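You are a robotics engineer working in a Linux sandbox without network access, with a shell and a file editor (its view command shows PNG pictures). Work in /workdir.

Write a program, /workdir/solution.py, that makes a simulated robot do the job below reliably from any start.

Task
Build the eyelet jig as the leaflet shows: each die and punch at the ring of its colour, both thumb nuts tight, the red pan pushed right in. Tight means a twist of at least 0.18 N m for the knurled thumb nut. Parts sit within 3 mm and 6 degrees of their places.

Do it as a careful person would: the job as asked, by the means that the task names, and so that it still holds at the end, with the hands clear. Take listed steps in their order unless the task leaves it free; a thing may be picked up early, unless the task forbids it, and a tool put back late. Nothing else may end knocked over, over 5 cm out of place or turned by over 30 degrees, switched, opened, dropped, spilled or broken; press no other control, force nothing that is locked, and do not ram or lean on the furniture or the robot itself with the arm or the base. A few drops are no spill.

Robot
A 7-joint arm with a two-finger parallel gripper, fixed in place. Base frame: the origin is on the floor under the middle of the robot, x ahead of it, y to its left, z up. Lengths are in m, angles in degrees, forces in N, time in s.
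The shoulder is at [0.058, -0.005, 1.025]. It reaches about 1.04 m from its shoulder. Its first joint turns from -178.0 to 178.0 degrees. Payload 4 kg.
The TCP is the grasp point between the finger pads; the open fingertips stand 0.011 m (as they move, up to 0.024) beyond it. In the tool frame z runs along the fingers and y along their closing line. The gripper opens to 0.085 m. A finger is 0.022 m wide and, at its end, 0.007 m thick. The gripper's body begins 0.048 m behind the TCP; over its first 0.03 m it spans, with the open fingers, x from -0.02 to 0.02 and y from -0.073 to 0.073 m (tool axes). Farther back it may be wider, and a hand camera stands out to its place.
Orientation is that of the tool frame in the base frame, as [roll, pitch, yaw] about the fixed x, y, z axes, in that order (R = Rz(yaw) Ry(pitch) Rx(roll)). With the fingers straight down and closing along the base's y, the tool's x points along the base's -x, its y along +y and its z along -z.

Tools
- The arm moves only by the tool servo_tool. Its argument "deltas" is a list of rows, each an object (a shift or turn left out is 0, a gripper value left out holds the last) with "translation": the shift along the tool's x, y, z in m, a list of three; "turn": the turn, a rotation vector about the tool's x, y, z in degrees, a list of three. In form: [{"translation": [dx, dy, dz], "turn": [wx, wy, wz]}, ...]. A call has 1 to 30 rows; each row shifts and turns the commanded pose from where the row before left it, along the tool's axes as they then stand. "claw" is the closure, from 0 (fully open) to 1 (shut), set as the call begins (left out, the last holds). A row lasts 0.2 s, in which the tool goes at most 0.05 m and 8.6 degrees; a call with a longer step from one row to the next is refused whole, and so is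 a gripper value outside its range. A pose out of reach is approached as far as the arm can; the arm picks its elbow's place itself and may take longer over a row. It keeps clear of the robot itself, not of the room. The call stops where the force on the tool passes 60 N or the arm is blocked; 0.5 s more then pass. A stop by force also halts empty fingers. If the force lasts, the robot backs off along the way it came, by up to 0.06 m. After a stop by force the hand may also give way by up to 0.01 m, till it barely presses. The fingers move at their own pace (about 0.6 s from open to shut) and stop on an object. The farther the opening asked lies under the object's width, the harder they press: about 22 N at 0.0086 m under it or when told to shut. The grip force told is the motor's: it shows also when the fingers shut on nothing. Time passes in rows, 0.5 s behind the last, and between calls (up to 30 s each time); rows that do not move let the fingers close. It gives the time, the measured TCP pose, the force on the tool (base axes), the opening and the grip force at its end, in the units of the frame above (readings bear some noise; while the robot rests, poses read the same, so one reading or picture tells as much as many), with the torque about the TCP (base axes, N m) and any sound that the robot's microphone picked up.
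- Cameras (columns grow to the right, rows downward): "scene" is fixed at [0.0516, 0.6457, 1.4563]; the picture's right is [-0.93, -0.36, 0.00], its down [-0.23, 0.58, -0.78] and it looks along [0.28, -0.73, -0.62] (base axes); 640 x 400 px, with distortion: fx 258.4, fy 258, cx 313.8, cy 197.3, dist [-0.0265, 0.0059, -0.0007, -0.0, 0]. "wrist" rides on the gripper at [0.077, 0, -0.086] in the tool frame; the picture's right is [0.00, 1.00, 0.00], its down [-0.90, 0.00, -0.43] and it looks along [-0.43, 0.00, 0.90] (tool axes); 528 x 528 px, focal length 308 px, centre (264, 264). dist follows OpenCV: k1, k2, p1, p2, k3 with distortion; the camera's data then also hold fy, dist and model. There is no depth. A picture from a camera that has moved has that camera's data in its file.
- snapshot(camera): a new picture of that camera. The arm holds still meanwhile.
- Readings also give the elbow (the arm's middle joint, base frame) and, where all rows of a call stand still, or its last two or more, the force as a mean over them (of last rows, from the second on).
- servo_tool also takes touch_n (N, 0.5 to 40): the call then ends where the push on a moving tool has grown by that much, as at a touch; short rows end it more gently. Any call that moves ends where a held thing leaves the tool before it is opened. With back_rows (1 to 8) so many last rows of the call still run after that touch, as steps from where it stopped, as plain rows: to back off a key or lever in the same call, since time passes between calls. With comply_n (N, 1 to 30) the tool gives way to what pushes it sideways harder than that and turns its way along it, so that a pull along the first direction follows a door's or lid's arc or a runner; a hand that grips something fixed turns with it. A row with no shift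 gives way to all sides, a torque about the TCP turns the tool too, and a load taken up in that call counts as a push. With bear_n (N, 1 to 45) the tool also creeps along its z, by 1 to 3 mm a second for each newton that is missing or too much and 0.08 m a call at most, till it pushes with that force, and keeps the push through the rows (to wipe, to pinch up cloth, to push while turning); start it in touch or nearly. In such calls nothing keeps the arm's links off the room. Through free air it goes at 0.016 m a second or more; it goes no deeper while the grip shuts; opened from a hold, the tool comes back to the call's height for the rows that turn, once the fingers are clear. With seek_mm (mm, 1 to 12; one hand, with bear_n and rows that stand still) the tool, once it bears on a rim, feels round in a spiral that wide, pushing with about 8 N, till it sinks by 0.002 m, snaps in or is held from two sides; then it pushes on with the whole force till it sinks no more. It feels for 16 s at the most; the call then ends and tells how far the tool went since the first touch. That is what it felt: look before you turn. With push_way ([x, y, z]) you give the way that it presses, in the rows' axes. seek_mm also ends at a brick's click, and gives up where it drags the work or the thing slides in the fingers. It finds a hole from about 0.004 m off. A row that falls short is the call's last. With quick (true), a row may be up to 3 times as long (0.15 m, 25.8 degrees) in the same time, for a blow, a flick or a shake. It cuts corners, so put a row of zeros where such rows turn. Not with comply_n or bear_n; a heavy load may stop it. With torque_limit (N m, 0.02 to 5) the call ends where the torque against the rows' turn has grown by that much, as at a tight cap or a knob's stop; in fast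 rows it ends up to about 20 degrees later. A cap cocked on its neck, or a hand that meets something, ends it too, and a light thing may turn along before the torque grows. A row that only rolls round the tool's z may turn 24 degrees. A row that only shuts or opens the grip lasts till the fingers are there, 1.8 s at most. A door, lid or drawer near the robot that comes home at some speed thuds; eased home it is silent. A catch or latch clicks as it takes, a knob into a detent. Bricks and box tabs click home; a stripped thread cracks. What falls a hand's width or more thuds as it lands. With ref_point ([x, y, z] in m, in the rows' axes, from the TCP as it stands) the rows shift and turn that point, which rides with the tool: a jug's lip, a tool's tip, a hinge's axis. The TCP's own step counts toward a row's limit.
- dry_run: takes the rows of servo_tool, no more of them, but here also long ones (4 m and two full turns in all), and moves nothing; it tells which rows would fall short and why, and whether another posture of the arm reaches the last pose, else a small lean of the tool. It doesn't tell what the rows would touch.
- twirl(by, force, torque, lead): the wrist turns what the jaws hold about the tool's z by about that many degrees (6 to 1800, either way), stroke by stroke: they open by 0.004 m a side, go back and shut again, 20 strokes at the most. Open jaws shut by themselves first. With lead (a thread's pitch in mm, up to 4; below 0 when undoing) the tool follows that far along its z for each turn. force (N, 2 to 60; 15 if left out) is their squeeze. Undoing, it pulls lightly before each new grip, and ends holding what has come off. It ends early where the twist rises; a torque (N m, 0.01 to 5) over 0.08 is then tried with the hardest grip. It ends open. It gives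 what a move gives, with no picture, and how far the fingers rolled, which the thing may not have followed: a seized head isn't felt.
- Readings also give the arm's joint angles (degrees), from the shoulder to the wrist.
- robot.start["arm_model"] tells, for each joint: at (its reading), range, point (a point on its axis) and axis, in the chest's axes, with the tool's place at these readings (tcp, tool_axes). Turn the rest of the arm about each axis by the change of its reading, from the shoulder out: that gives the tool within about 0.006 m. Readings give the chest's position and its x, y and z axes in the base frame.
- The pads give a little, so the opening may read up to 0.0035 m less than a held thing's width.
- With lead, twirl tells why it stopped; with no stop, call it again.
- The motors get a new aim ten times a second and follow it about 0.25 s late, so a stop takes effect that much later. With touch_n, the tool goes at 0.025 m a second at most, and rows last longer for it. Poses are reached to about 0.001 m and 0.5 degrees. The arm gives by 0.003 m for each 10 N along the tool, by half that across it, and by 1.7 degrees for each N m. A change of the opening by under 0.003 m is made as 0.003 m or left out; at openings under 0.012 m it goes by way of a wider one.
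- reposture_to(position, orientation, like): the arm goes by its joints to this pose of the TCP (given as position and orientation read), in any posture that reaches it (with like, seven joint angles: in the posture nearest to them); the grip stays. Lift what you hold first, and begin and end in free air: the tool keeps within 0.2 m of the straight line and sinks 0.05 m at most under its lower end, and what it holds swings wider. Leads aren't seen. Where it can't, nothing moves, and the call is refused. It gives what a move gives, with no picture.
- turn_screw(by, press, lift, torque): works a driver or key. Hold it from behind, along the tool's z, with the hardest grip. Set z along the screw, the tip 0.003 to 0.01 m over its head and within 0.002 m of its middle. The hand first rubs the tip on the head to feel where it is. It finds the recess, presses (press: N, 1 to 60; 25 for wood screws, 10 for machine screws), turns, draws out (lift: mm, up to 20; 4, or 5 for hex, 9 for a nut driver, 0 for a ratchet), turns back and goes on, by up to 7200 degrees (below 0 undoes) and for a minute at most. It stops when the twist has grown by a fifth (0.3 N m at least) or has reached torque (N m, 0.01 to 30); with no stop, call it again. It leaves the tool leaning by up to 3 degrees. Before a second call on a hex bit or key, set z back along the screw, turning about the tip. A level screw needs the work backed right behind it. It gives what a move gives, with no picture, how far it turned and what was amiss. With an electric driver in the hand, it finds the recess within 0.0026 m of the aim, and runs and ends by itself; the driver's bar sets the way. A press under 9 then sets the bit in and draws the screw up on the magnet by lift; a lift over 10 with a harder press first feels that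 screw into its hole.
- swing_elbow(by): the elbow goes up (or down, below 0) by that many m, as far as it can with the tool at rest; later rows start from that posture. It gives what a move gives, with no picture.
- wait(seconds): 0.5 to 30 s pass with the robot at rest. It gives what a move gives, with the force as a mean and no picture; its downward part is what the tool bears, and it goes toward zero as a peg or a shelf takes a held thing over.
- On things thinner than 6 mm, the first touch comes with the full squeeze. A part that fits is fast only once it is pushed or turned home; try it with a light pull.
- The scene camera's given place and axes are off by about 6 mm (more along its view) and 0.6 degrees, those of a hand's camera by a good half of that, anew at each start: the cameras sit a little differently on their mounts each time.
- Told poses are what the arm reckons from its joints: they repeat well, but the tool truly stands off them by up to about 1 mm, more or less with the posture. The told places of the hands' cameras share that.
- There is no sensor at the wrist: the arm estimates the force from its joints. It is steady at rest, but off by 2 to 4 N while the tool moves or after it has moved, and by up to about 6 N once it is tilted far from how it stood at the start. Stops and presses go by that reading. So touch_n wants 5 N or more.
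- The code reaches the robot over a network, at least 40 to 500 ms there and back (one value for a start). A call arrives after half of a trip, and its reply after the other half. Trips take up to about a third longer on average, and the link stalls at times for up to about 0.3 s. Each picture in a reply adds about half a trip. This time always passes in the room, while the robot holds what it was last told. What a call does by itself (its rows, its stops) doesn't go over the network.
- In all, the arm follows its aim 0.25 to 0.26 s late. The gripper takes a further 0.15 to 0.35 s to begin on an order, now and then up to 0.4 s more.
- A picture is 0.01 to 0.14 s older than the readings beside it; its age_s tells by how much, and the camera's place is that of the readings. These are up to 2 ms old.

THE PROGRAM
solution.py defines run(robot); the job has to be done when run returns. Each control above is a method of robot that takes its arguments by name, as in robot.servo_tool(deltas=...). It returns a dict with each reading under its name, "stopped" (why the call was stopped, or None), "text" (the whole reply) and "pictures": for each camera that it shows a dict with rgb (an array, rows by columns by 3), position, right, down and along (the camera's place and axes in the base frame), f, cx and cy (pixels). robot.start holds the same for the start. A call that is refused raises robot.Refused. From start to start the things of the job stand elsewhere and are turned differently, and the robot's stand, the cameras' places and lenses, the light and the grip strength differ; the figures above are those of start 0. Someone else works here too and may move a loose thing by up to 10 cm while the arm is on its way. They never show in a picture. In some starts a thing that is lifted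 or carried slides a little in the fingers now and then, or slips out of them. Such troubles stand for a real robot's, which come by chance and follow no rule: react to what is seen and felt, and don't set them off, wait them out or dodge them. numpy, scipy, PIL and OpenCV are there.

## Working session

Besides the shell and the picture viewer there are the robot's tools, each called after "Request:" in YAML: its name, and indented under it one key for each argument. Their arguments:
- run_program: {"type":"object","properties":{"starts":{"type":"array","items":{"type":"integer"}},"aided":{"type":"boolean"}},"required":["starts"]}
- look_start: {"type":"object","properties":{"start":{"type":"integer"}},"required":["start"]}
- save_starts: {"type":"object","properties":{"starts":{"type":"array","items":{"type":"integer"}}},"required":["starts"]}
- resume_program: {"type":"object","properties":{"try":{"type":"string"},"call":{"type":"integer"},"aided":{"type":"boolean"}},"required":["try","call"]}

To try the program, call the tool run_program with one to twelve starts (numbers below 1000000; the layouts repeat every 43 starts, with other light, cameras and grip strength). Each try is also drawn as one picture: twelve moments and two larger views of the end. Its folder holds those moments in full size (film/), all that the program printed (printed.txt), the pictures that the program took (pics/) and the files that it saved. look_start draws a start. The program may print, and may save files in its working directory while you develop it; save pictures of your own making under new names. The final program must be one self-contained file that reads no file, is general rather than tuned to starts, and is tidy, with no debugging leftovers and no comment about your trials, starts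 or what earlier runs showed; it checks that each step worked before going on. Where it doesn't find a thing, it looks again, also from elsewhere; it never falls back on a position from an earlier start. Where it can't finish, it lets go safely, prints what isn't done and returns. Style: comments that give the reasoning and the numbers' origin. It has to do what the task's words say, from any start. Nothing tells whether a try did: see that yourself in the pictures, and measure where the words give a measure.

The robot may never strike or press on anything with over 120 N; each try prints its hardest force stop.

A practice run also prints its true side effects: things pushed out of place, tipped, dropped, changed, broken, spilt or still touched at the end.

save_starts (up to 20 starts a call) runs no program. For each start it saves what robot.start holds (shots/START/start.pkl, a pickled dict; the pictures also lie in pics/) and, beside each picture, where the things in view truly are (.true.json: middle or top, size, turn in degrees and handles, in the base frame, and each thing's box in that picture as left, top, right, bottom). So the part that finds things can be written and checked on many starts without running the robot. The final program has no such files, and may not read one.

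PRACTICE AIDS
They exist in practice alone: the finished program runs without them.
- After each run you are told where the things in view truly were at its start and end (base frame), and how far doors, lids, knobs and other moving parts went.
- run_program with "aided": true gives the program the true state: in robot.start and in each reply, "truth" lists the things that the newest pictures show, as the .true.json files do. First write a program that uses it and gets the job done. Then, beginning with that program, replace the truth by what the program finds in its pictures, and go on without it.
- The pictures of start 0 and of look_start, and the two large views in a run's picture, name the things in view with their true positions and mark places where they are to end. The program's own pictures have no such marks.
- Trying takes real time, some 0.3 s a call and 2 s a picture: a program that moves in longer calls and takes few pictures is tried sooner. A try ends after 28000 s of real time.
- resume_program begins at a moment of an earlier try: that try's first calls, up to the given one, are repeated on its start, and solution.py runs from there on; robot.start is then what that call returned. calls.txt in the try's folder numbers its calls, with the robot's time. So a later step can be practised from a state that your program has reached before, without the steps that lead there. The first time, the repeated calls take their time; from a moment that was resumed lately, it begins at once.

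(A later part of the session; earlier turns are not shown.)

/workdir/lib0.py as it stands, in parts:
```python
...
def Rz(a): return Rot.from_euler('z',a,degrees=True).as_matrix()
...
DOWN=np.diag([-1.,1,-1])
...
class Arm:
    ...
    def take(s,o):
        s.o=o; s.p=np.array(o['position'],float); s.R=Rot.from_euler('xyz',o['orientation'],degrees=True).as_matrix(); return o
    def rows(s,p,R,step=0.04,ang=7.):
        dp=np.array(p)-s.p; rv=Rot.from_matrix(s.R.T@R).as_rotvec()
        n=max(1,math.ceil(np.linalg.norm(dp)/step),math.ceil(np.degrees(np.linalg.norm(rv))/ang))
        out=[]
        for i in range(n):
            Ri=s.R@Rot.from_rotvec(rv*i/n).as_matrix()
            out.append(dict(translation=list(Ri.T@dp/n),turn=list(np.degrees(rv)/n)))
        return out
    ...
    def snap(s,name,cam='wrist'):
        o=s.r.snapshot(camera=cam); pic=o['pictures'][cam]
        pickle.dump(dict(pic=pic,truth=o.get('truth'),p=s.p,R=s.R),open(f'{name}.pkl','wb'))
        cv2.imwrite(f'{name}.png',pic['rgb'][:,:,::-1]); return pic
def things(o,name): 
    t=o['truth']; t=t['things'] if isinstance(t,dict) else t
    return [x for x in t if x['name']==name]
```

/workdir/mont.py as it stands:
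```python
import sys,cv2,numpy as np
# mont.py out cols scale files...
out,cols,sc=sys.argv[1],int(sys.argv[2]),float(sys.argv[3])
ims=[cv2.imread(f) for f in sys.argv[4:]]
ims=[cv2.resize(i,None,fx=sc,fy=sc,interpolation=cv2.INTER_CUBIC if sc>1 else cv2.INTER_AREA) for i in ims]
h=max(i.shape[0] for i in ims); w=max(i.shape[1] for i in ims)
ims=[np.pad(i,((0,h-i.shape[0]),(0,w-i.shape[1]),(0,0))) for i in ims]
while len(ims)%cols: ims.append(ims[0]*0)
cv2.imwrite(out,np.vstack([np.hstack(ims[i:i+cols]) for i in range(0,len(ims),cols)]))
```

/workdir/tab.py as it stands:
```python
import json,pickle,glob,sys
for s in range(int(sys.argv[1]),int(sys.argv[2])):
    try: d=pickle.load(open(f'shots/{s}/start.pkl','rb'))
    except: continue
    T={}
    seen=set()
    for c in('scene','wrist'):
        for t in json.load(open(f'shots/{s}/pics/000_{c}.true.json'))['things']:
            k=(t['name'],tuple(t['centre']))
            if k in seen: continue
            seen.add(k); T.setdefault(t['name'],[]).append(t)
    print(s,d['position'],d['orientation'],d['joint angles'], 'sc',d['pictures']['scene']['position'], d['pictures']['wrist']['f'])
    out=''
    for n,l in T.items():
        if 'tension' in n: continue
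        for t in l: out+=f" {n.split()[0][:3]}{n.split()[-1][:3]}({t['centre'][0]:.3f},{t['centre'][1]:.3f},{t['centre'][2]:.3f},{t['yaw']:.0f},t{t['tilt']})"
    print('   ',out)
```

Request:
run_program:
  starts: [24]
  aided: true

```text
start 24: the program ran to its end; ended at 30 s after 19 calls; force stops 0; side effects: none; picture: runs/006_start24/film.png
truly, at the start (base frame, m): eyelet jig base middle [0.641, 0.131, 0.787], turned 86.0 degrees; slug pan middle [0.466, 0.208, 0.747], turned -13.0 degrees; brass die middle [0.527, 0.251, 0.75], turned -80.0 degrees; brass punch middle [0.687, 0.325, 0.773], turned 141.0 degrees; black die middle [0.521, 0.339, 0.75], turned -150.0 degrees; black punch middle [0.595, 0.255, 0.773], turned 149.0 degrees; guide bridge middle [0.481, -0.036, 0.748], turned -88.0 degrees; spacer tube middle [0.532, -0.044, 0.755], turned 94.0 degrees; spacer tube middle [0.466, 0.116, 0.755], turned 124.0 degrees; knurled thumb nut middle [0.661, -0.029, 0.747], turned -79.0 degrees; knurled thumb nut middle [0.605, -0.123, 0.747], turned -50.0 degrees; tension disc middle [0.551, -0.18, 0.761], turned 90.0 degrees; tension disc middle [0.499, -0.18, 0.761], turned 90.0 degrees; tension disc middle [0.603, -0.18, 0.761], turned 90.0 degrees; tension disc middle [0.551, -0.23, 0.758], turned 90.0 degrees; tension disc middle [0.499, -0.23, 0.758], turned 90.0 degrees
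truly, at the end (base frame, m): eyelet jig base middle [0.55, 0.109, 0.787], turned -38.0 degrees; slug pan middle [0.47, 0.215, 0.747], turned -4.0 degrees; brass die middle [0.527, 0.251, 0.75], turned -80.0 degrees; brass punch middle [0.687, 0.325, 0.773], turned 141.0 degrees; black die middle [0.521, 0.339, 0.75], turned -150.0 degrees; black punch middle [0.595, 0.255, 0.773], turned 149.0 degrees; guide bridge middle [0.48, -0.036, 0.748], turned -86.0 degrees; spacer tube middle [0.532, -0.044, 0.755], turned 94.0 degrees; spacer tube middle [0.455, 0.154, 0.755], turned 139.0 degrees; knurled thumb nut middle [0.661, -0.029, 0.747], turned -79.0 degrees; knurled thumb nut middle [0.605, -0.123, 0.747], turned -50.0 degrees; eyelet jig leaflet middle [0.805, 0.164, 0.88], turned -88.0 degrees; punch block middle [0.632, 0.335, 0.752], turned -94.0 degrees; tension disc middle [0.551, -0.18, 0.761], turned 90.0 degrees; tension disc middle [0.499, -0.18, 0.761], turned 90.0 degrees; tension disc middle [0.603, -0.18, 0.761], turned 90.0 degrees
] stopped in row 5: the arm was blocked; the commanded pose is now the measured one [0.7, -3.1, -34.7] [28.0, 50.9, 23.7, 83.2, -17.8, 59.5, -94.8] []
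move err [3.9 2.  8.1] [-0.1  0.6  0.6] None [-1.0, 0.3, -24.5] [38.8, 50.0, 43.0, 93.5, -40.3, 53.8, -160.3] []
time_s: 19.3
position: [0.5523, 0.1195, 0.791]
orientation: [-179.9, -0.6, -179.4]
ft_force: [-1.0, 0.3, -24.5]
torque: [-0.03, -0.12, 0.02]
grip_width: 0.0752
grip_force: 45.1
joint angles: [38.8, 50.0, 43.0, 93.5, -40.3, 53.8, -160.3]
elbow: [0.3179, 0.198, 1.2919]
joints allow a turn about the tool's z of: [30.0, -360.0]
chest position: [0.0006, 0.0, 1.0246]
chest axes: [[1.0, 0.0, -0.0005], [0.0, 1.0, -0.0001], [0.0005, 0.0001, 1.0]]
stops so far: 2
move err [0.1 0.6 1.3] [ 0.65  0.09 52.2 ] None [0.9, 0.3, -23.5] [51.9, 89.5, 105.9, 94.3, -88.4, 106.5, -175.1] []
time_s: 22.2
position: [0.5524, 0.1201, 0.7923]
orientation: [179.8, -0.6, 142.2]
ft_force: [0.9, 0.3, -23.5]
torque: [-0.05, 0.28, 0.08]
grip_width: 0.0752
grip_force: 45.0
joint angles: [51.9, 89.5, 105.9, 94.3, -88.4, 106.5, -175.1]
elbow: [0.3298, 0.323, 1.0219]
out of reach, approached as far as the arm can: row 6 (row 6: joint 7 at its end (1 is at the shoulder); short by 0.0 m and 4.0 degrees)
joints allow a turn about the tool's z of: [0.0, -350.0]
chest position: [0.0007, 0.0, 1.0246]
chest axes: [[1.0, 0.0, -0.0005], [0.0, 1.0, -0.0001], [0.0005, 0.0001, 1.0]]
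stops so far: 2
move err [-53.  -11.6 -46.7] [-0.14 -0.02  0.  ] None [-1.4, -0.8, -24.6] [52.2, 88.3, 104.5, 94.1, -87.3, 104.9, -175.3] []
move err [-52.1 -11.3  23. ] [0. 0. 0.] None [0.7, -0.9, -25.8] [51.7, 90.2, 107.0, 93.9, -89.2, 107.5, -175.5] []
time_s: 24.1
position: [0.5539, 0.1207, 0.793]
orientation: [179.9, -0.5, 142.2]
ft_force: [0.7, -0.9, -25.8]
torque: [0.13, 0.22, 0.03]
grip_width: 0.0752
grip_force: 44.1
joint angles: [51.7, 90.2, 107.0, 93.9, -89.2, 107.5, -175.5]
elbow: [0.3319, 0.3222, 1.017]
out of reach, approached as far as the arm can: row 1 (row 1: joint 7 at its end (1 is at the shoulder); short by 0.029 m and 0.0 degrees)
joints allow a turn about the tool's z of: [0.0, -350.0]
chest position: [0.0007, 0.0, 1.0246]
chest axes: [[1.0, 0.0, -0.0005], [0.0, 1.0, -0.0001], [0.0005, 0.0001, 1.0]]
stops so far: 2
move err [-0.1  1.5  0.1] [ 0.02 -0.14 -0.  ] None [0.9, -2.0, 2.0] [51.2, 83.4, 110.4, 91.3, -83.1, 110.6, -175.4] []
move err [-0.1  0.4 -0.4] [-0.1 -0.1  0.4] None [0.8, -2.7, 0.4] [57.6, 56.7, 99.6, 83.2, -57.3, 101.6, -147.7] []
```

```bash
cd /workdir; grep -v -E "^(chest|elbow|time_s)" runs/006_start24/printed.txt | head -50; cat runs/006_start24/calls.txt | tr '\n' ';'
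```

```text
[0.641 0.131 0.787] [0.62603654 0.13204635 0.787     ]
move err [-0.5  0.6 -0.6] [-0.1  0.  -0. ] None [2.5, -0.3, 1.4] [46.2, 31.4, 50.5, 82.8, -24.3, 77.1, -174.5] []
move err [ 1.  -0.2  0.3] [0.31 0.08 0.1 ] None [-0.8, -2.6, 1.4] [24.6, 47.3, 23.3, 72.1, -19.2, 64.4, -93.6] []
move err [-0.2 -0.2  0.2] [-0.02 -0.3   0.  ] None [-2.0, 0.1, 0.0] [24.3, 53.5, 21.6, 76.7, -21.6, 53.6, -91.9] []
position: [0.6284, 0.1318, 0.7778]
orientation: [-179.2, -0.2, -94.2]
ft_force: [9.4, -0.6, 0.3]
mean force: [4.33, -0.09, 1.44]
torque: [0.04, 0.32, -0.12]
grip_width: 0.0749
grip_force: 44.2
joint angles: [24.6, 53.4, 21.9, 76.6, -21.4, 53.3, -92.4]
joints allow a turn about the tool's z of: [100.0, -320.0]
move err [-16.6  -8.1 -59.8] [-1.36  3.7   0.35] stopped in row 4: the arm was blocked; the commanded pose is now the measured one [-0.2, -1.2, -9.3] [24.3, 53.7, 22.2, 75.5, -20.1, 58.6, -92.4] []
position: [0.6094, 0.1239, 0.7802]
orientation: [176.4, -1.6, -93.6]
ft_force: [-0.2, -1.2, -9.3]
torque: [0.3, -0.87, 0.19]
grip_width: 0.0749
grip_force: 44.3
joint angles: [24.3, 53.7, 22.2, 75.5, -20.1, 58.6, -92.4]
joints allow a turn about the tool's z of: [100.0, -320.0]
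stops so far: 1
stopped in row 4: the arm was blocked; the commanded pose is now the measured one
move err [-27.6 -14.5 -87.1] [-4.71  8.64 -0.28] stopped in row 5: the arm was blocked; the commanded pose is now the measured one [0.7, -3.1, -34.7] [28.0, 50.9, 23.7, 83.2, -17.8, 59.5, -94.8] []
move err [3.9 2.  8.1] [-0.1  0.6  0.6] None [-1.0, 0.3, -24.5] [38.8, 50.0, 43.0, 93.5, -40.3, 53.8, -160.3] []
position: [0.5523, 0.1195, 0.791]
orientation: [-179.9, -0.6, -179.4]
ft_force: [-1.0, 0.3, -24.5]
torque: [-0.03, -0.12, 0.02]
grip_width: 0.0752
grip_force: 45.1
joint angles: [38.8, 50.0, 43.0, 93.5, -40.3, 53.8, -160.3]
joints allow a turn about the tool's z of: [30.0, -360.0]
stops so far: 2
move err [0.1 0.6 1.3] [ 0.65  0.09 52.2 ] None [0.9, 0.3, -23.5] [51.9, 89.5, 105.9, 94.3, -88.4, 106.5, -175.1] []
position: [0.5524, 0.1201, 0.7923]
orientation: [179.8, -0.6, 142.2]
ft_force: [0.9, 0.3, -23.5]
torque: [-0.05, 0.28, 0.08]
grip_width: 0.0752
grip_force: 45.0
joint angles: [51.9, 89.5, 105.9, 94.3, -88.4, 106.5, -175.1]
out of reach, approached as far as the arm can: row 6 (row 6: joint 7 at its end (1 is at the shoulder); short by 0.0 m and 4.0 degrees)
joints allow a turn about the tool's z of: [0.0, -350.0]
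stops so far: 2
move err [-53.  -11.6 -46.7] [-0.14 -0.02  0.  ] None [-1.4, -0.8, -24.6] [52.2, 88.3, 104.5, 94.1, -87.3, 104.9, -175.3] []
move err [-52.1 -11.3  23. ] [0. 0. 0.] None [0.7, -0.9, -25.8] [51.7, 90.2, 107.0, 93.9, -89.2, 107.5, -175.5] []
position: [0.5539, 0.1207, 0.793]
orientation: [179.9, -0.5, 142.2]
1 1.9 s servo_tool;2 2.0 s snapshot;3 5.3 s servo_tool;4 5.5 s snapshot;5 9.5 s servo_tool;6 9.6 s snapshot;7 11.5 s servo_tool;8 13.4 s servo_tool;9 15.3 s servo_tool;10 19.3 s servo_tool;11 19.4 s snapshot;12 22.2 s servo_tool;13 23.2 s servo_tool;14 24.1 s servo_tool;15 26.3 s servo_tool;16 27.4 s servo_tool;17 27.5 s snapshot;18 29.4 s servo_tool;19 29.5 s snapshot;
```

View /workdir/runs/006_start24/film.png

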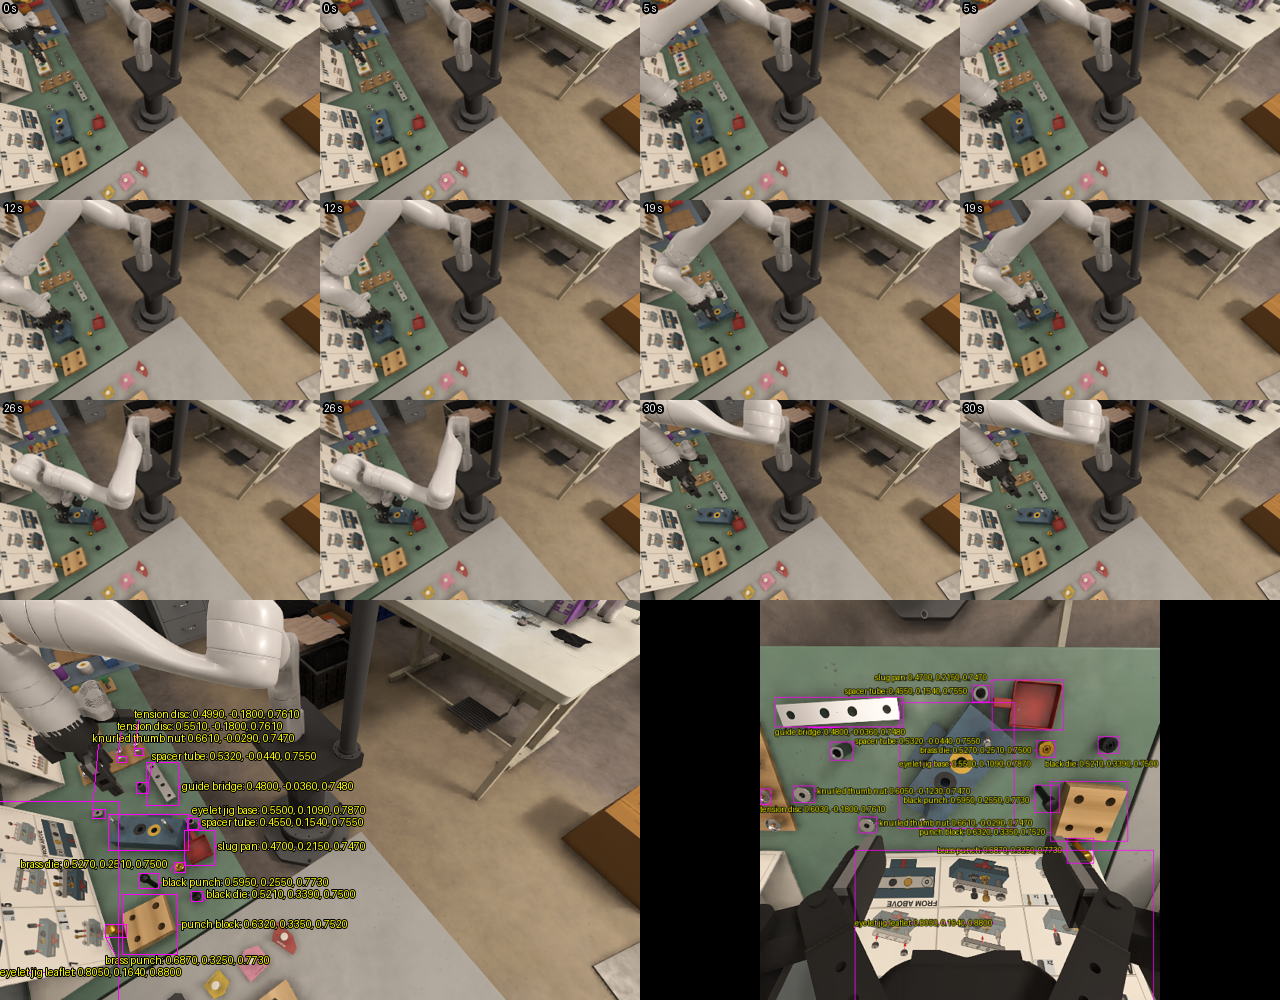

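```bash
cd /workdir
cat > kin0.py <<'E'
class Kin:
    def __init__(s,start):
        m=start['arm_model']; C=np.array(start['chest axes']).T; c=np.array(start['chest position'])
        s.at=np.array(m['at']); s.range=np.array(m['range'])
        s.pt=np.array(m['point'])@C.T+c; s.ax=np.array(m['axis'])@C.T; s.ax/=np.linalg.norm(s.ax,axis=1)[:,None]
        s.tcp=C@m['tcp']+c; s.R0=C@np.array(m['tool_axes']).T
    def fk(s,q):
        Rs=Rot.from_rotvec(s.ax*np.radians(q-s.at)[:,None]).as_matrix()
        R=np.eye(3);t=np.zeros(3);P=np.empty((7,3));A=np.empty((7,3))
        for i in range(7):
            P[i]=R@s.pt[i]+t;A[i]=R@s.ax[i]
            R=R@Rs[i]; t=P[i]-R@s.pt[i]
        return R@s.tcp+t,R@s.R0,P,A
    def ik(s,p,R,q3=0):
        w=p-R[:,2]*0.3095; az=np.degrees(np.arctan2(w[1],w[0]-0.06))
        q=np.array([az,40,q3,80,0,60,0.])
        x=s.fk(q)[1]; rel=x.T@R; q[6]=-np.degrees(np.arctan2(rel[1,0]-rel[0,1],rel[0,0]+rel[1,1]))
        for it in range(60):
            t,Rt,P,A=s.fk(q)
            e=np.r_[p-t,0.3*Rot.from_matrix(R@Rt.T).as_rotvec()]
            if np.linalg.norm(e)<2e-4: return (q+180)%360-180
            J=np.vstack([np.cross(A,t-P).T,0.3*A.T]); J[:,2]=0
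            d=np.degrees(J.T@np.linalg.solve(J@J.T+1e-4*np.eye(6),e))
            q+=d*min(1,25/np.abs(d).max())
def rpy(R): return list(Rot.from_matrix(R).as_euler('xyz',degrees=True))
E
cat lib0.py kin0.py > solution.py; cat >> solution.py <<'E'
def run(robot):
    a=Arm(robot); k=Kin(robot.start)
    print(k.fk(np.array(robot.start['joint angles']))[:2])
    def go(p,R):
        p=np.array(p);q=k.ik(p,R); t=a.o['time_s']
        o=a.take(robot.reposture_to(position=list(p),orientation=rpy(R),like=list(q)))
        print('rep',np.round(q),o['joint angles'],np.round((a.p-p)*1000,1),np.round(np.degrees(Rot.from_matrix(a.R@R.T).as_rotvec()),2),round(o['time_s']-t,1),o['stopped'])
    go([0.5,0.1,1.0],Rz(90)@DOWN); print(a.o['text']); print(a.o.keys())
    go([0.55,0.2,0.95],Rz(180)@DOWN)
    go([0.55,0.0,0.95],Rz(-90)@DOWN)
    go([0.55,0.0,0.90],Rz(-90)@DOWN)
    p0=a.p.copy()
    for d in [0,0,3,3,3,3,-3,-3,-3,-3,-3,10,-10]:
        a.take(robot.servo_tool(deltas=[dict(translation=[d*1e-4,d*1e-4,0])])); print(d,np.round((a.p-p0)*1000,1),a.o['orientation'],a.o['time_s'])
    a.take(robot.wait(seconds=2)); print(np.round((a.p-p0)*1000,1))
    for c in (0,.1,.2,.3,.4,.5,.55,.6,.65,.7,.75,.8,.85,.9,1):
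        a.take(robot.servo_tool(deltas=[{}],claw=c)); print(c,a.o['grip_width'],a.o['grip_force'],a.o['time_s'])
        if c in(0,.3,.6,.8,1): a.snap(f'G{int(c*10)}')
    sc=robot.start['pictures']['scene']; P=sc['position']+sc['along']*0.3
    az=np.degrees(np.arctan2(sc['along'][1],sc['along'][0]))
    P=sc['position']+np.r_[sc['along'][:2]/np.linalg.norm(sc['along'][:2])*0.3,-0.22]
    for i,(y,c) in enumerate([(180,0),(180,.65),(180,1),(90,.65)]):
        go(P,Rz(az+y+180)@DOWN); a.take(robot.servo_tool(deltas=[{}],claw=c)); a.snap(f'S{i}','scene')
E
```

```text
(no output)
```

Request:
run_program:
  starts: [1]

```text
start 1: the program ran to its end; ended at 64 s after 50 calls; force stops 0; side effects: none; picture: runs/007_start1/film.png
truly, at the start (base frame, m): eyelet jig base middle [0.56, 0.2, 0.787], turned -90.0 degrees; slug pan middle [0.442, 0.29, 0.747], turned -92.0 degrees; brass die middle [0.472, 0.368, 0.75], turned 153.0 degrees; brass punch middle [0.641, 0.399, 0.773], turned 116.0 degrees; black die middle [0.548, 0.451, 0.75], turned -109.0 degrees; black punch middle [0.598, 0.35, 0.778], turned -90.0 degrees; guide bridge middle [0.55, -0.051, 0.748], turned 179.0 degrees; spacer tube middle [0.481, 0.197, 0.755], turned -123.0 degrees; spacer tube middle [0.428, 0.168, 0.755], turned 93.0 degrees; knurled thumb nut middle [0.609, 0.036, 0.747], turned 28.0 degrees; knurled thumb nut middle [0.538, 0.031, 0.747], turned 108.0 degrees; tension disc middle [0.553, -0.13, 0.761], turned 90.0 degrees; tension disc middle [0.501, -0.13, 0.761], turned 90.0 degrees; tension disc middle [0.605, -0.13, 0.761], turned 90.0 degrees; tension disc middle [0.449, -0.13, 0.761], turned 90.0 degrees; tension disc middle [0.553,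 -0.18, 0.758], turned 90.0 degrees
truly, at the end (base frame, m): eyelet jig base middle [0.56, 0.2, 0.787], turned -90.0 degrees; slug pan middle [0.442, 0.29, 0.747], turned -92.0 degrees; brass die middle [0.472, 0.368, 0.75], turned 153.0 degrees; brass punch middle [0.641, 0.399, 0.773], turned 116.0 degrees; black die middle [0.548, 0.451, 0.75], turned -109.0 degrees; black punch middle [0.598, 0.35, 0.778], turned -90.0 degrees; guide bridge middle [0.55, -0.051, 0.748], turned 179.0 degrees; spacer tube middle [0.481, 0.197, 0.755], turned -123.0 degrees; spacer tube middle [0.428, 0.168, 0.755], turned 93.0 degrees; knurled thumb nut middle [0.609, 0.036, 0.747], turned 28.0 degrees; red collar template middle [0.346, 0.579, 0.752], turned -65.0 degrees
    [-0.00369263,  0.99999479, -0.00153653],
       [-0.0017594 , -0.00154135, -0.99999809]]))
rep [  13.   22.    0.   88.    0.   70. -103.] [14.4, 21.7, 2.5, 88.1, -1.1, 70.4, -101.8] [-0.3  0.1 -0.2] [ 0.1  0.2 -0.1] 3.6 None
time_s: 3.6
position: [0.4997, 0.1001, 0.9998]
orientation: [179.8, 0.1, -90.1]
ft_force: [-0.8, 0.8, 0.1]
torque: [-0.04, -0.15, 0.18]
grip_width: 0.0852
grip_force: 0.1
joint angles: [14.4, 21.7, 2.5, 88.1, -1.1, 70.4, -101.8]
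elbow: [0.212, 0.0331, 1.416]
chest position: [0.0001, 0.0001, 1.0249]
chest axes: [[1.0, 0.0, 0.0], [0.0, 1.0, 0.0], [0.0, 0.0, 1.0]]
dict_keys(['stopped', 'text', 'time_s', 'position', 'orientation', 'ft_force', 'torque', 'grip_width', 'grip_force', 'joint angles', 'elbow', 'chest position', 'chest axes', 'pictures'])
rep [ 22.  34.   0.  77.   0.  69. -22.] [21.9, 34.2, -0.2, 77.0, 0.1, 68.9, -22.1] [-0.2  0.1 -0.2] [-0.   0.1  0. ] 4.8 None
rep [-0. 29.  0. 86.  0. 65. 90.] [-1.3, 29.2, -1.8, 85.8, 1.0, 65.0, 89.3] [-0.1  0.3  0.2] [-0.1  0.  -0. ] 6.4 None
rep [-0. 32.  0. 90.  0. 57. 90.] [-1.4, 32.6, -2.0, 90.3, 1.4, 57.2, 89.0] [ 0.2 -0.2 -0.5] [-0.1  0.  -0. ] 1.2 None
0 [-0.1  0.3  0.2] [-180.0, 0.1, 90.0] 16.8
0 [-0.1  0.2  0.2] [-180.0, 0.1, 90.0] 17.5
3 [-0.1  0.2  0.2] [-180.0, 0.1, 90.0] 18.3
3 [0.9 1.1 0. ] [-180.0, 0.1, 90.0] 19.1
3 [ 0.8  1.1 -0.1] [-180.0, 0.1, 90.0] 19.9
3 [0.8 1.1 0. ] [-180.0, 0.1, 90.0] 20.7
-3 [0.8 1.  0. ] [-180.0, 0.1, 90.0] 21.5
-3 [0.8 1.1 0. ] [-180.0, 0.1, 90.0] 22.3
-3 [-0.3  0.2 -0.1] [-180.0, 0.1, 90.0] 23.1
-3 [-0.2  0.2  0. ] [-180.0, 0.1, 90.0] 23.9
-3 [-0.2  0.2  0. ] [-180.0, 0.1, 90.0] 24.6
10 [0.8 1.  0.1] [-180.0, 0.1, 90.0] 25.4
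-10 [-0.4  0.   1. ] [-180.0, 0.1, 90.0] 26.2
[-0.4  0.1  0.9]
0 0.0852 0.0 29.6
0.1 0.0772 0.0 31.3
0.2 0.068 0.1 32.5
0.3 0.06 0.1 33.5
0.4 0.0512 0.0 34.8
0.5 0.042 0.1 36.4
0.55 0.0381 0.0 37.8
0.6 0.034 0.1 39.1
0.65 0.0299 0.1 40.4
0.7 0.026 0.0 41.4
0.75 0.0207 0.2 42.4
0.8 0.0168 0.0 43.7
0.85 0.0128 0.0 45.0
0.9 0.008 0.1 46.0
1 0.0 18.5 47.2
rep [54.  7.  0. 94.  0. 79. 82.] [51.9, 6.8, -2.4, 93.7, 0.4, 79.7, 82.0] [-0.6  0.3 -0.1] [-0.21  0.07 -0.01] 3.3 None
rep [54.  7.  0. 94.  0. 79. 82.] [51.8, 6.9, -2.4, 93.6, 0.3, 79.7, 82.0] [-0.4  0.3 -0.1] [-0.14  0.14 -0.01] 1.0 None
rep [54.  7.  0. 94.  0. 79. 82.] [51.8, 6.9, -2.4, 93.6, 0.3, 79.7, 82.0] [-0.4  0.3 -0.1] [-0.14  0.14 -0.01] 0.9 None
rep [54.  7.  0. 94.  0. 79. -8.] [56.0, 6.5, 2.5, 93.9, -0.4, 79.5, -6.9] [-0.3  0.4  0.1] [0.14 0.   0.19] 5.4 None
```

```bash
cd /workdir/runs/007_start1; python3 - <<'E'
import cv2,numpy as np,pickle
ims=[]
for i in range(4):
    d=pickle.load(open(f'S{i}.pkl','rb')); p=d['pic']; R=d['R']; t=d['p']
    # rectify onto the tool's y-z (or x-z) plane, 0.5 mm a pixel
    u,v=np.meshgrid(np.arange(-200,200)*0.0006,np.arange(-400,80)*0.0006)
    ax=R[:,0] if i==3 else R[:,1]
    X=t+u[...,None]*ax+v[...,None]*R[:,2]-p['position']
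    x=X@p['right']/(X@p['along']); y=X@p['down']/(X@p['along']); r2=x*x+y*y; k=1+p['dist'][0]*r2+p['dist'][1]*r2*r2
    im=cv2.remap(p['rgb'][:,:,::-1],(x*k*p['f']+p['cx']).astype('f4'),(y*k*p['fy']+p['cy']).astype('f4'),cv2.INTER_CUBIC)
    im=(255*(im/255.)**0.6).astype('u1')
    for g in range(-120,121,20): cv2.line(im,(int(200+g/.6),0),(int(200+g/.6),479),(0,255,255) if g else (0,0,255),1) if g%40==0 else None
    for g in range(-240,41,40): cv2.line(im,(0,int(400+g/.6)),(399,int(400+g/.6)),(0,255,255) if g else (0,0,255),1)
    ims.append(im)
g=[cv2.resize(cv2.imread(f'G{i}.png'),(400,400))[160:] for i in (0,6,8,10)]
g=[(255*(im/255.)**0.6).astype('u1') for im in g]
cv2.imwrite('/workdir/pics/m.png',np.vstack([np.hstack(ims),np.hstack(g)]))
E
```

```text
(no output)
```

View /workdir/pics/m.png

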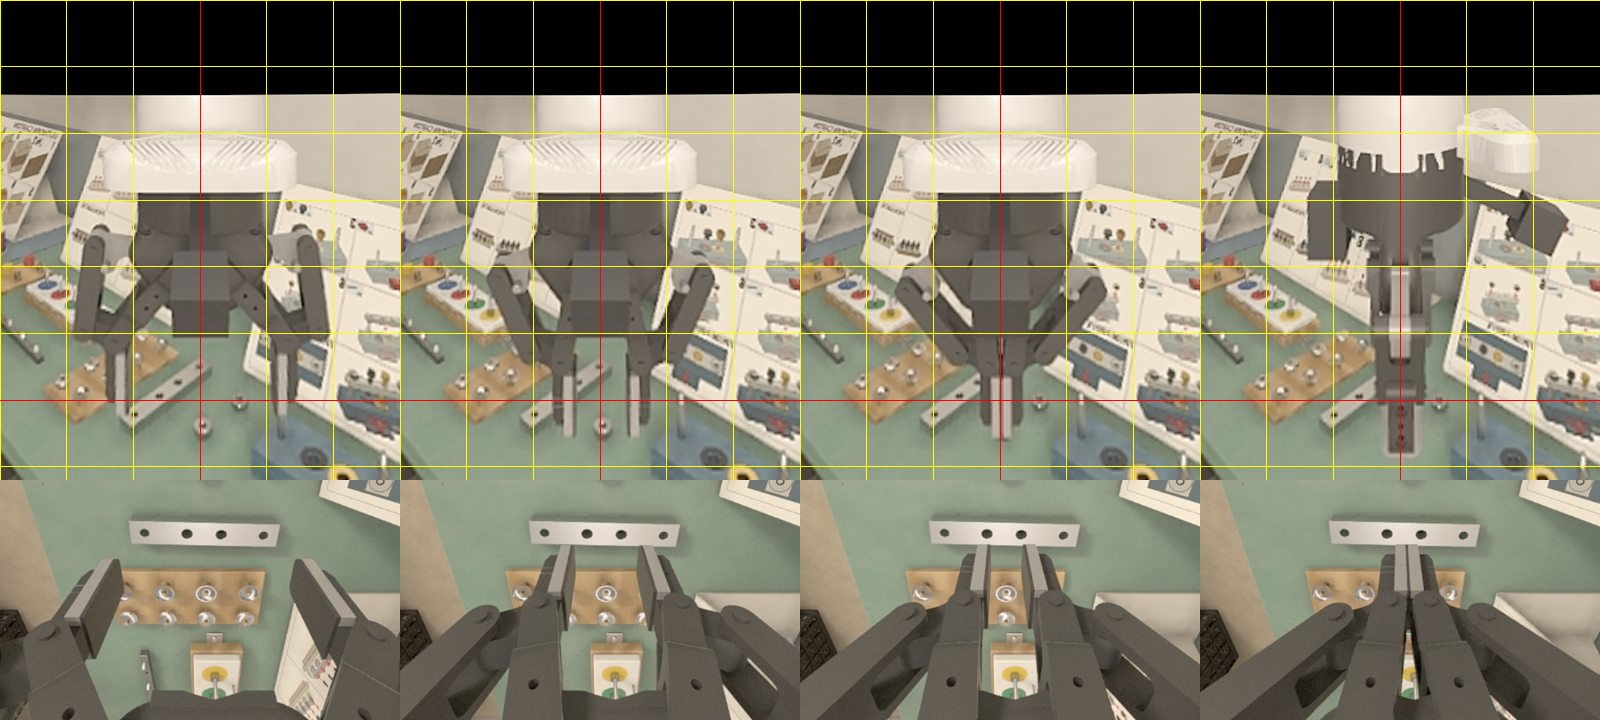

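```bash
cd /workdir
cat > exp1.py <<'E'
class A2(Arm):
    def __init__(s,robot):
        super().__init__(robot); s.k=Kin(robot.start); s.cp=s.p.copy(); s.cR=s.R.copy()
    def rep(s,tag):
        o=s.o; print(f"{tag:14s} t{o['time_s']:.0f} p{np.round(s.p*1000,1)} F{o['ft_force']} T{o['torque']} w{o['grip_width']} g{o['grip_force']} {o['stopped'] or ''}",[l for l in o['text'].split('\n') if l.split(':')[0] not in('time_s','position','orientation','ft_force','torque','grip_width','grip_force','joint angles','elbow','chest position','chest axes','stops so far') and not l.startswith('joints allow')])
    def go(s,p,R):
        p=np.array(p);q=s.k.ik(p,R)
        s.take(s.r.reposture_to(position=list(p),orientation=rpy(R),like=list(q))); s.cp=p;s.cR=R
    def line(s,p,R=None,step=0.025,**k):
        R=s.cR if R is None else R; p=np.array(p)
        s.p,s.R=s.cp,s.cR; rows=s.rows(p,R,step)
        s.take(s.r.servo_tool(deltas=rows,**k))
        if s.o['stopped']: s.cp,s.cR=s.p.copy(),s.R.copy()
        else: s.cp,s.cR=p,R
    def dz(s,d,**k): s.line(s.cp+[0,0,d],**k)
    def grip(s,w): s.take(s.r.servo_tool(deltas=[{}],claw=float(np.clip(1-w/0.0852,0,1))))
    def pick(s,xy,z,yaw,w,tag):
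        s.go([*xy[:2],0.90],Rz(yaw)@DOWN); s.grip(w+0.014); s.line([*xy[:2],z+0.024]); s.grip(0); s.rep(tag+' grip'); s.line([*xy[:2],0.90]); s.rep(tag+' up'); s.snap(tag+'_held')
    def drop(s,w): s.grip(w+0.012); s.line([*s.cp[:2],0.92])
E
cat lib0.py kin0.py exp1.py > solution.py; cat >> solution.py <<'E'
def run(robot):
    a=A2(robot); T=robot.start
    g=lambda n,i=0:np.array(things(T,n)[i]['centre'])
    bx,by=0.5725,0.2
    a.line([*a.p[:2],1.0])
    for i,xy in enumerate([(0.45,0.08),(0.45,0.02)]):
        a.pick(g('spacer tube',i),0.752,90,0.019,f'sp{i}')
        a.go([*xy,0.9],a.cR); a.line([*xy,0.785]); a.line([*xy,0.770],touch_n=6); a.rep('down'); a.drop(0.019)
    # pan
    pc=g('slug pan'); h=pc+Rz(-92)@[0,-0.0435+0.008,0]
    a.pick(h,0.743,178,0.013,'pan')
    x0=bx-0.0375-0.079-0.006
    a.go([x0,by,0.9],Rz(180)@DOWN); a.line([x0,by,0.785]); a.snap('pan_hover'); a.line([x0,by,0.76],touch_n=5); a.rep('pan touch')
    a.line([x0,by,0.743+0.024+0.005]); a.rep('pan lvl')
    for i in range(5):
        a.line(a.cp+[0.015,0,0],touch_n=7,step=0.005); a.rep('pan push')
        if a.o['stopped']: break
    a.snap('pan_in'); a.drop(0.013); a.snap('pan_done')
    def insert(xy,z,w,tag,yaw=90,off=(0,0)):
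        xy=np.add(xy,off)
        a.go([*xy,0.90],Rz(yaw)@DOWN); a.line([*xy,z+0.024+0.004]); a.rep(tag+' over'); a.snap(tag+'_over')
    for n,dy,off in(('brass die',0.019,(0,0)),('black die',-0.019,(0.002,0))):
        a.pick(g(n),0.751,90 if dy>0 else 180,0.022,n)
        insert((bx,by+dy),0.776+0.011,0.022,n,180,off)
        a.dz(-0.016,touch_n=6,step=0.002); a.rep('touch')
        a.take(robot.servo_tool(deltas=[{}]*3,bear_n=8,seek_mm=4)); a.cp=a.p.copy(); a.rep('seek'); a.snap(n+'_in'); a.drop(0.018)
    for xy,dy,off in(((0.45,0.08),0.066,(0,0)),((0.45,0.02),-0.066,(0.0015,0))):
        a.pick(xy,0.755,90,0.019,'sp')
        insert((bx,by+dy),0.834+0.015,0.019,f'sp{dy}',180,off)
        a.dz(-0.064,touch_n=6,step=0.003); a.rep('touch')
        if a.p[2]>0.825:
            a.take(robot.servo_tool(deltas=[{}]*3,bear_n=8,seek_mm=4)); a.cp=a.p.copy(); a.rep('seek')
            a.dz(-0.06,touch_n=6,step=0.003); a.rep('touch')
        a.drop(0.019)
    a.pick(g('guide bridge'),0.743,179,0.028,'bridge')
    insert((bx,by),0.834+0.003,0.028,'bridge',90)
    a.dz(-0.036,touch_n=6,step=0.003); a.rep('touch'); a.drop(0.028)
    for i,dy in enumerate((0.066,-0.066)):
        a.pick(g('knurled thumb nut',i),0.743,180,0.026,f'nut{i}')
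        insert((bx,by+dy),0.834+0.003,0.028,f'nut{i}',180)
        a.dz(-0.016,touch_n=6,step=0.002); a.rep('touch'); a.snap(f'nut{i}_on')
        for j in range(4):
            a.take(robot.twirl(by=1080,force=15,torque=0.25,lead=1.25)); a.rep('twirl'); a.cp=a.p.copy(); a.cR=a.R.copy()
            if 'twist' in a.o['text']: break
        a.drop(0.026); a.snap(f'nut{i}_done')
    for n,dy,z in(('black punch',-0.019,0.745),('brass punch',0.019,0.74)):
        a.pick(g(n),z+0.052,180,0.02,n)
        a.line([*a.cp[:2],0.93]); a.go([bx,by+dy,0.93],Rz(90)@DOWN); a.line([bx,by+dy,0.822+0.052+0.024+0.004]); a.snap(n+'_over')
        a.dz(-0.05,touch_n=6,step=0.003); a.rep('touch'); a.drop(0.02)
    a.go([bx-0.05,by,0.95],Rz(90)@DOWN); a.snap('end')
E
```

```text
(no output)
```

Request:
run_program:
  starts: [1]
  aided: true

```text
start 1: the program ran to its end; ended at 657 s after 165 calls; force stops 0; side effects: none; picture: runs/008_start1/film.png
truly, at the start (base frame, m): eyelet jig base middle [0.56, 0.2, 0.787], turned -90.0 degrees; slug pan middle [0.442, 0.29, 0.747], turned -92.0 degrees; brass die middle [0.472, 0.368, 0.75], turned 153.0 degrees; brass punch middle [0.641, 0.399, 0.773], turned 116.0 degrees; black die middle [0.548, 0.451, 0.75], turned -109.0 degrees; black punch middle [0.598, 0.35, 0.778], turned -90.0 degrees; guide bridge middle [0.55, -0.051, 0.748], turned 179.0 degrees; spacer tube middle [0.481, 0.197, 0.755], turned -123.0 degrees; spacer tube middle [0.428, 0.168, 0.755], turned 93.0 degrees; knurled thumb nut middle [0.609, 0.036, 0.747], turned 28.0 degrees; knurled thumb nut middle [0.538, 0.031, 0.747], turned 108.0 degrees; tension disc middle [0.553, -0.13, 0.761], turned 90.0 degrees; tension disc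 middle [0.501, -0.13, 0.761], turned 90.0 degrees; tension disc middle [0.605, -0.13, 0.761], turned 90.0 degrees; tension disc middle [0.449, -0.13, 0.761], turned 90.0 degrees; tension disc middle [0.553, -0.18, 0.758], turned 90.0 degrees
truly, at the end (base frame, m): eyelet jig base middle [0.56, 0.2, 0.787], turned -90.0 degrees; slug pan middle [0.49, 0.199, 0.752], turned -90.0 degrees; brass die middle [0.572, 0.219, 0.775], turned -121.0 degrees; brass punch middle [0.573, 0.218, 0.819], turned 26.0 degrees; black die middle [0.572, 0.181, 0.775], turned -108.0 degrees; black punch middle [0.572, 0.181, 0.819], turned -180.0 degrees; guide bridge middle [0.572, 0.2, 0.814], turned 89.0 degrees; spacer tube middle [0.572, 0.266, 0.791], turned -35.0 degrees; spacer tube middle [0.572, 0.134, 0.791], turned -179.0 degrees; knurled thumb nut middle [0.572, 0.266, 0.829], turned 5.0 degrees; knurled thumb nut middle [0.572, 0.134, 0.829], turned -92.0 degrees; eyelet jig leaflet middle [0.756, 0.2, 0.88], turned -90.0 degrees; punch block middle [0.572, 0.375, 0.752], turned -90.0 degrees; tension disc middle [0.501, -0.13, 0.761], turned 90.0 degrees; tension disc middle [0.553, -0.13, 0.761], turned 90.0 degrees; tension disc middle [0.449, -0.13, 0.761], turned 90.0 degrees
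1.05, 0.43, 0.79]']
nut1 up        t408 p[537.9  30.9 900.8] F[-1.6, 0.6, -0.5] T[-0.12, -0.13, -0.06] w0.0248 g21.7  []
nut1 over      t411 p[572.2 133.6 865. ] F[-0.9, 0.2, 1.4] T[-0.01, -0.09, 0.15] w0.0248 g21.5  []
touch          t413 p[573.2 134.1 860.1] F[0.1, 1.5, 0.0] T[-0.22, 0.09, 0.19] w0.0248 g22.0 stopped in row 6: the force on the tool changed by as much as was asked; the commanded pose now lies on the row's line, as far along as the tool got ["stopped in row 6: the force on the tool changed by as much as was asked; the commanded pose now lies on the row's line, as far along as the tool got"]
twirl          t476 p[572.7 134.3 857. ] F[-1.0, -0.1, -0.2] T[-0.04, -0.05, 0.02] w0.0381 g0.0  ['mean force: [-0.95, -0.32, -0.96]', 'fingers rolled: 900.0', 'strokes: 6']
twirl          t547 p[572.4 134.  853.3] F[-0.4, 0.5, -0.2] T[-0.11, -0.07, 0.17] w0.0381 g0.0  ['mean force: [-0.44, 0.45, -0.16]', 'fingers rolled: 900.0', 'strokes: 6']
twirl          t610 p[571.9 134.3 852.1] F[0.3, 1.3, 0.6] T[-0.26, 0.19, 0.06] w0.0381 g0.0 the twist at the wrist rose to the torque asked for ['mean force: [0.1, 1.28, 0.58]', 'fingers rolled: 553.0', 'strokes: 6', 'stopped: the twist at the wrist rose to the torque asked for']
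black punch grip t618 p[597.7 350.1 821.3] F[-1.2, 0.9, 0.9] T[-0.12, -0.18, 0.22] w0.0201 g21.5  ['mean force: [-1.07, 0.87, 0.8]']
black punch up t620 p[597.8 350.2 900.7] F[0.4, 2.2, -0.7] T[-0.38, 0.17, 0.05] w0.0201 g21.7  []
touch          t630 p[572.7 181.3 862.3] F[-0.5, 1.1, 1.3] T[-0.19, -0.01, 0.28] w0.0201 g21.9 stopped in row 16: the force on the tool changed by as much as was asked; the commanded pose now lies on the row's line, as far along as the tool got ["stopped in row 16: the force on the tool changed by as much as was asked; the commanded pose now lies on the row's line, as far along as the tool got"]
brass punch grip t641 p[640.5 399.  815.7] F[0.1, 0.9, 0.8] T[-0.16, 0.18, 0.12] w0.0196 g21.3  ['mean force: [0.15, 0.91, 0.85]']
brass punch up t643 p[640.9 398.8 899.2] F[-0.4, 0.6, -1.3] T[-0.1, 0.02, 0.21] w0.0196 g21.8  []
touch          t654 p[572.7 219.5 861.6] F[-0.9, 1.4, 0.4] T[-0.28, -0.01, 0.15] w0.0196 g21.6 stopped in row 17: the force on the tool changed by as much as was asked; the commanded pose now lies on the row's line, as far along as the tool got ["stopped in row 17: the force on the tool changed by as much as was asked; the commanded pose now lies on the row's line, as far along as the tool got"]
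```

```bash
cd /workdir; sed -E 's/stopped in row ([0-9]+): the force on the tool changed[^"]*"?/TOUCH\1/g; s/ T\[[^]]*\]//' runs/008_start1/printed.txt | cut -c1-260 | head -52; cd runs/008_start1; python3 - <<'E'
import cv2,numpy as np
f=lambda n,a=130,b=430:cv2.resize(cv2.imread(n+'.png')[150:400,a:b-32],None,fx=1.45,fy=1.45,interpolation=cv2.INTER_CUBIC)
ims=[f(n) for n in ['pan_hover','pan_in','brass die_over','black die_over','sp0.066_over','bridge_over','nut0_over','black punch_over']]
cv2.imwrite('/workdir/pics/m.png',np.vstack([np.hstack(ims[:4]),np.hstack(ims[4:])]))
E
```

```text
sp0 grip       t9 p[480.9 197.1 775.5] F[-0.9, 0.9, -1.3] w0.0184 g21.5  ['mean force: [-0.94, 0.94, -1.35]']
sp0 up         t11 p[481.3 197.  901.1] F[0.3, 0.5, -1.8] w0.0184 g22.0  []
down           t15 p[450.6  80.1 775.5] F[-1.4, 1.0, 0.0] w0.0184 g22.4 TOUCH1TOUCH1]
sp1 grip       t24 p[428.2 168.  775.9] F[-0.2, 1.5, -0.7] w0.0184 g21.9  ['mean force: [-0.25, 1.57, -0.65]']
sp1 up         t25 p[427.2 167.8 900.1] F[-0.3, 1.3, -1.4] w0.0184 g21.9  []
down           t30 p[450.1  20.1 775.7] F[-0.6, 1.7, -0.8] w0.0184 g22.1 TOUCH1TOUCH1]
pan grip       t40 p[406.4 291.4 766.7] F[0.4, 1.9, -0.7] w0.0121 g21.6  ['mean force: [0.3, 1.92, -0.69]']
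pan up         t42 p[406.  291.2 899.9] F[-0.9, -0.4, -0.5] w0.0121 g22.0  []
pan touch      t47 p[450.4 200.9 767.8] F[-1.5, 1.2, -1.0] w0.0121 g22.6 TOUCH2TOUCH2]
pan lvl        t48 p[449.5 199.  771.6] F[-1.6, 1.0, -1.9] w0.0121 g21.8  []
pan push       t50 p[456.2 199.4 770.8] F[-2.1, 0.1, -0.7] w0.0121 g21.6 TOUCH4TOUCH4]
brass die grip t63 p[472.2 368.2 775.2] F[-0.2, 0.1, -0.7] w0.0219 g22.1  ['mean force: [-0.21, -0.07, -0.85]']
brass die up   t65 p[471.7 368.2 899.9] F[-1.6, 0.9, -1.1] w0.0219 g21.7  []
brass die over t72 p[572.7 219.1 815.3] F[-0.9, 0.7, -1.4] w0.0219 g21.6  []
touch          t75 p[572.9 219.  800.8] F[-1.6, 0.5, 2.8] w0.0219 g22.4  []
seek           t92 p[573.1 218.5 800.8] F[-1.4, 7.0, 6.3] w0.0219 g21.8  ['mean force: [-1.35, 0.47, 7.61]', 'the tool went since the first touch: [0.0002, -0.0005, 0.0001]']
black die grip t102 p[548.4 451.2 775.2] F[-0.2, -0.2, 0.3] w0.0216 g22.3  ['mean force: [-0.27, -0.13, 0.23]']
black die up   t103 p[547.9 450.4 899.6] F[-0.5, 0.1, -0.7] w0.0216 g21.4  []
black die over t107 p[574.8 180.8 815.3] F[0.4, 2.2, -0.7] w0.0216 g21.8  []
touch          t109 p[574.4 180.7 811.1] F[-0.2, 0.8, -0.3] w0.0216 g22.4 TOUCH6TOUCH6]
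seek           t114 p[571.5 180.8 800.8] F[-1.5, 0.2, 0.1] w0.0216 g22.1 stopped in row 3: it sank and bears again, or is held from two sides; the commanded pose is now the measured one ['mean force: [-0.92, 0.8, 5.28]', 'the tool went since the first touch: [
sp grip        t126 p[449.9  80.4 779.3] F[0.2, 0.6, 0.6] w0.018 g22.2  ['mean force: [0.07, 0.65, 0.69]']
sp up          t127 p[449.6  79.4 900.5] F[0.0, 0.7, -0.4] w0.018 g22.1  []
sp0.066 over   t133 p[572.7 266.2 877.2] F[-0.5, 1.4, 0.2] w0.018 g22.0  []
touch          t138 p[573.  265.9 815.8] F[-1.7, 0.2, 3.1] w0.018 g21.8  []
sp grip        t149 p[449.3  20.2 779. ] F[-0.2, 2.6, 0.7] w0.018 g22.2  ['mean force: [-0.23, 2.61, 0.55]']
sp up          t150 p[449.8  19.7 900.1] F[-0.6, 0.4, -1.9] w0.018 g22.0  []
sp-0.066 over  t156 p[574.  133.9 877. ] F[-1.1, 0.8, -0.2] w0.018 g22.0  []
touch          t161 p[572.9 134.  815.3] F[-1.6, 0.7, 0.9] w0.018 g21.7 TOUCH22TOUCH22]
bridge grip    t170 p[550.1 -50.9 766.4] F[-1.4, 1.5, 4.8] w0.0281 g22.3  ['mean force: [-1.13, 0.99, 0.38]']
bridge up      t172 p[550.1 -51.3 900.5] F[-0.9, 0.4, -1.8] w0.0281 g21.7  []
bridge over    t180 p[572.6 199.6 864.6] F[-0.5, 0.1, -1.1] w0.0281 g21.3  []
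touch          t183 p[572.7 200.3 832.6] F[-1.4, 0.3, 1.5] w0.0281 g21.4 TOUCH13TOUCH13]
nut0 grip      t196 p[608.8  36.  766.3] F[-0.7, 0.9, 0.6] w0.0257 g21.9  ['mean force: [-0.81, 1.06, 0.51]']
nut0 up        t198 p[608.3  35.9 899.8] F[-0.8, 1.3, -1.8] w0.0257 g21.8  []
nut0 over      t201 p[571.9 266.  865. ] F[-0.9, 1.2, 0.4] w0.0257 g21.6  []
touch          t203 p[572.1 266.  855.8] F[-0.9, -0.1, 1.2] w0.0252 g21.6 TOUCH6TOUCH6]
twirl          t266 p[572.9 266.6 852.1] F[-1.1, 0.9, -0.1] w0.0381 g0.0  ['mean force: [-1.13, 0.66, -0.87]', 'fingers rolled: 880.0', 'strokes: 6']
twirl          t337 p[572.9 266.4 848.2] F[-1.3, 1.2, 1.0] w0.0381 g0.0  ['mean force: [-1.3, 1.0, 1.08]', 'fingers rolled: 900.0', 'strokes: 6']
twirl          t397 p[572.8 265.8 846.8] F[-0.1, -0.1, -1.6] w0.0381 g0.1 the twist at the wrist rose to the torque asked for ['mean force: [-0.14, -0.1, -1.59]', 'fingers rolled: 406.0', 'strokes: 6', 'stopped: the twist at the wrist rose to the torque asked 
nut1 grip      t406 p[537.9  31.1 766.7] F[-0.9, 0.4, 0.8] w0.0248 g21.7  ['mean force: [-1.05, 0.43, 0.79]']
nut1 up        t408 p[537.9  30.9 900.8] F[-1.6, 0.6, -0.5] w0.0248 g21.7  []
nut1 over      t411 p[572.2 133.6 865. ] F[-0.9, 0.2, 1.4] w0.0248 g21.5  []
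touch          t413 p[573.2 134.1 860.1] F[0.1, 1.5, 0.0] w0.0248 g22.0 TOUCH6TOUCH6]
twirl          t476 p[572.7 134.3 857. ] F[-1.0, -0.1, -0.2] w0.0381 g0.0  ['mean force: [-0.95, -0.32, -0.96]', 'fingers rolled: 900.0', 'strokes: 6']
twirl          t547 p[572.4 134.  853.3] F[-0.4, 0.5, -0.2] w0.0381 g0.0  ['mean force: [-0.44, 0.45, -0.16]', 'fingers rolled: 900.0', 'strokes: 6']
twirl          t610 p[571.9 134.3 852.1] F[0.3, 1.3, 0.6] w0.0381 g0.0 the twist at the wrist rose to the torque asked for ['mean force: [0.1, 1.28, 0.58]', 'fingers rolled: 553.0', 'strokes: 6', 'stopped: the twist at the wrist rose to the torque asked for']
black punch grip t618 p[597.7 350.1 821.3] F[-1.2, 0.9, 0.9] w0.0201 g21.5  ['mean force: [-1.07, 0.87, 0.8]']
black punch up t620 p[597.8 350.2 900.7] F[0.4, 2.2, -0.7] w0.0201 g21.7  []
touch          t630 p[572.7 181.3 862.3] F[-0.5, 1.1, 1.3] w0.0201 g21.9 TOUCH16TOUCH16]
brass punch grip t641 p[640.5 399.  815.7] F[0.1, 0.9, 0.8] w0.0196 g21.3  ['mean force: [0.15, 0.91, 0.85]']
brass punch up t643 p[640.9 398.8 899.2] F[-0.4, 0.6, -1.3] w0.0196 g21.8  []
```

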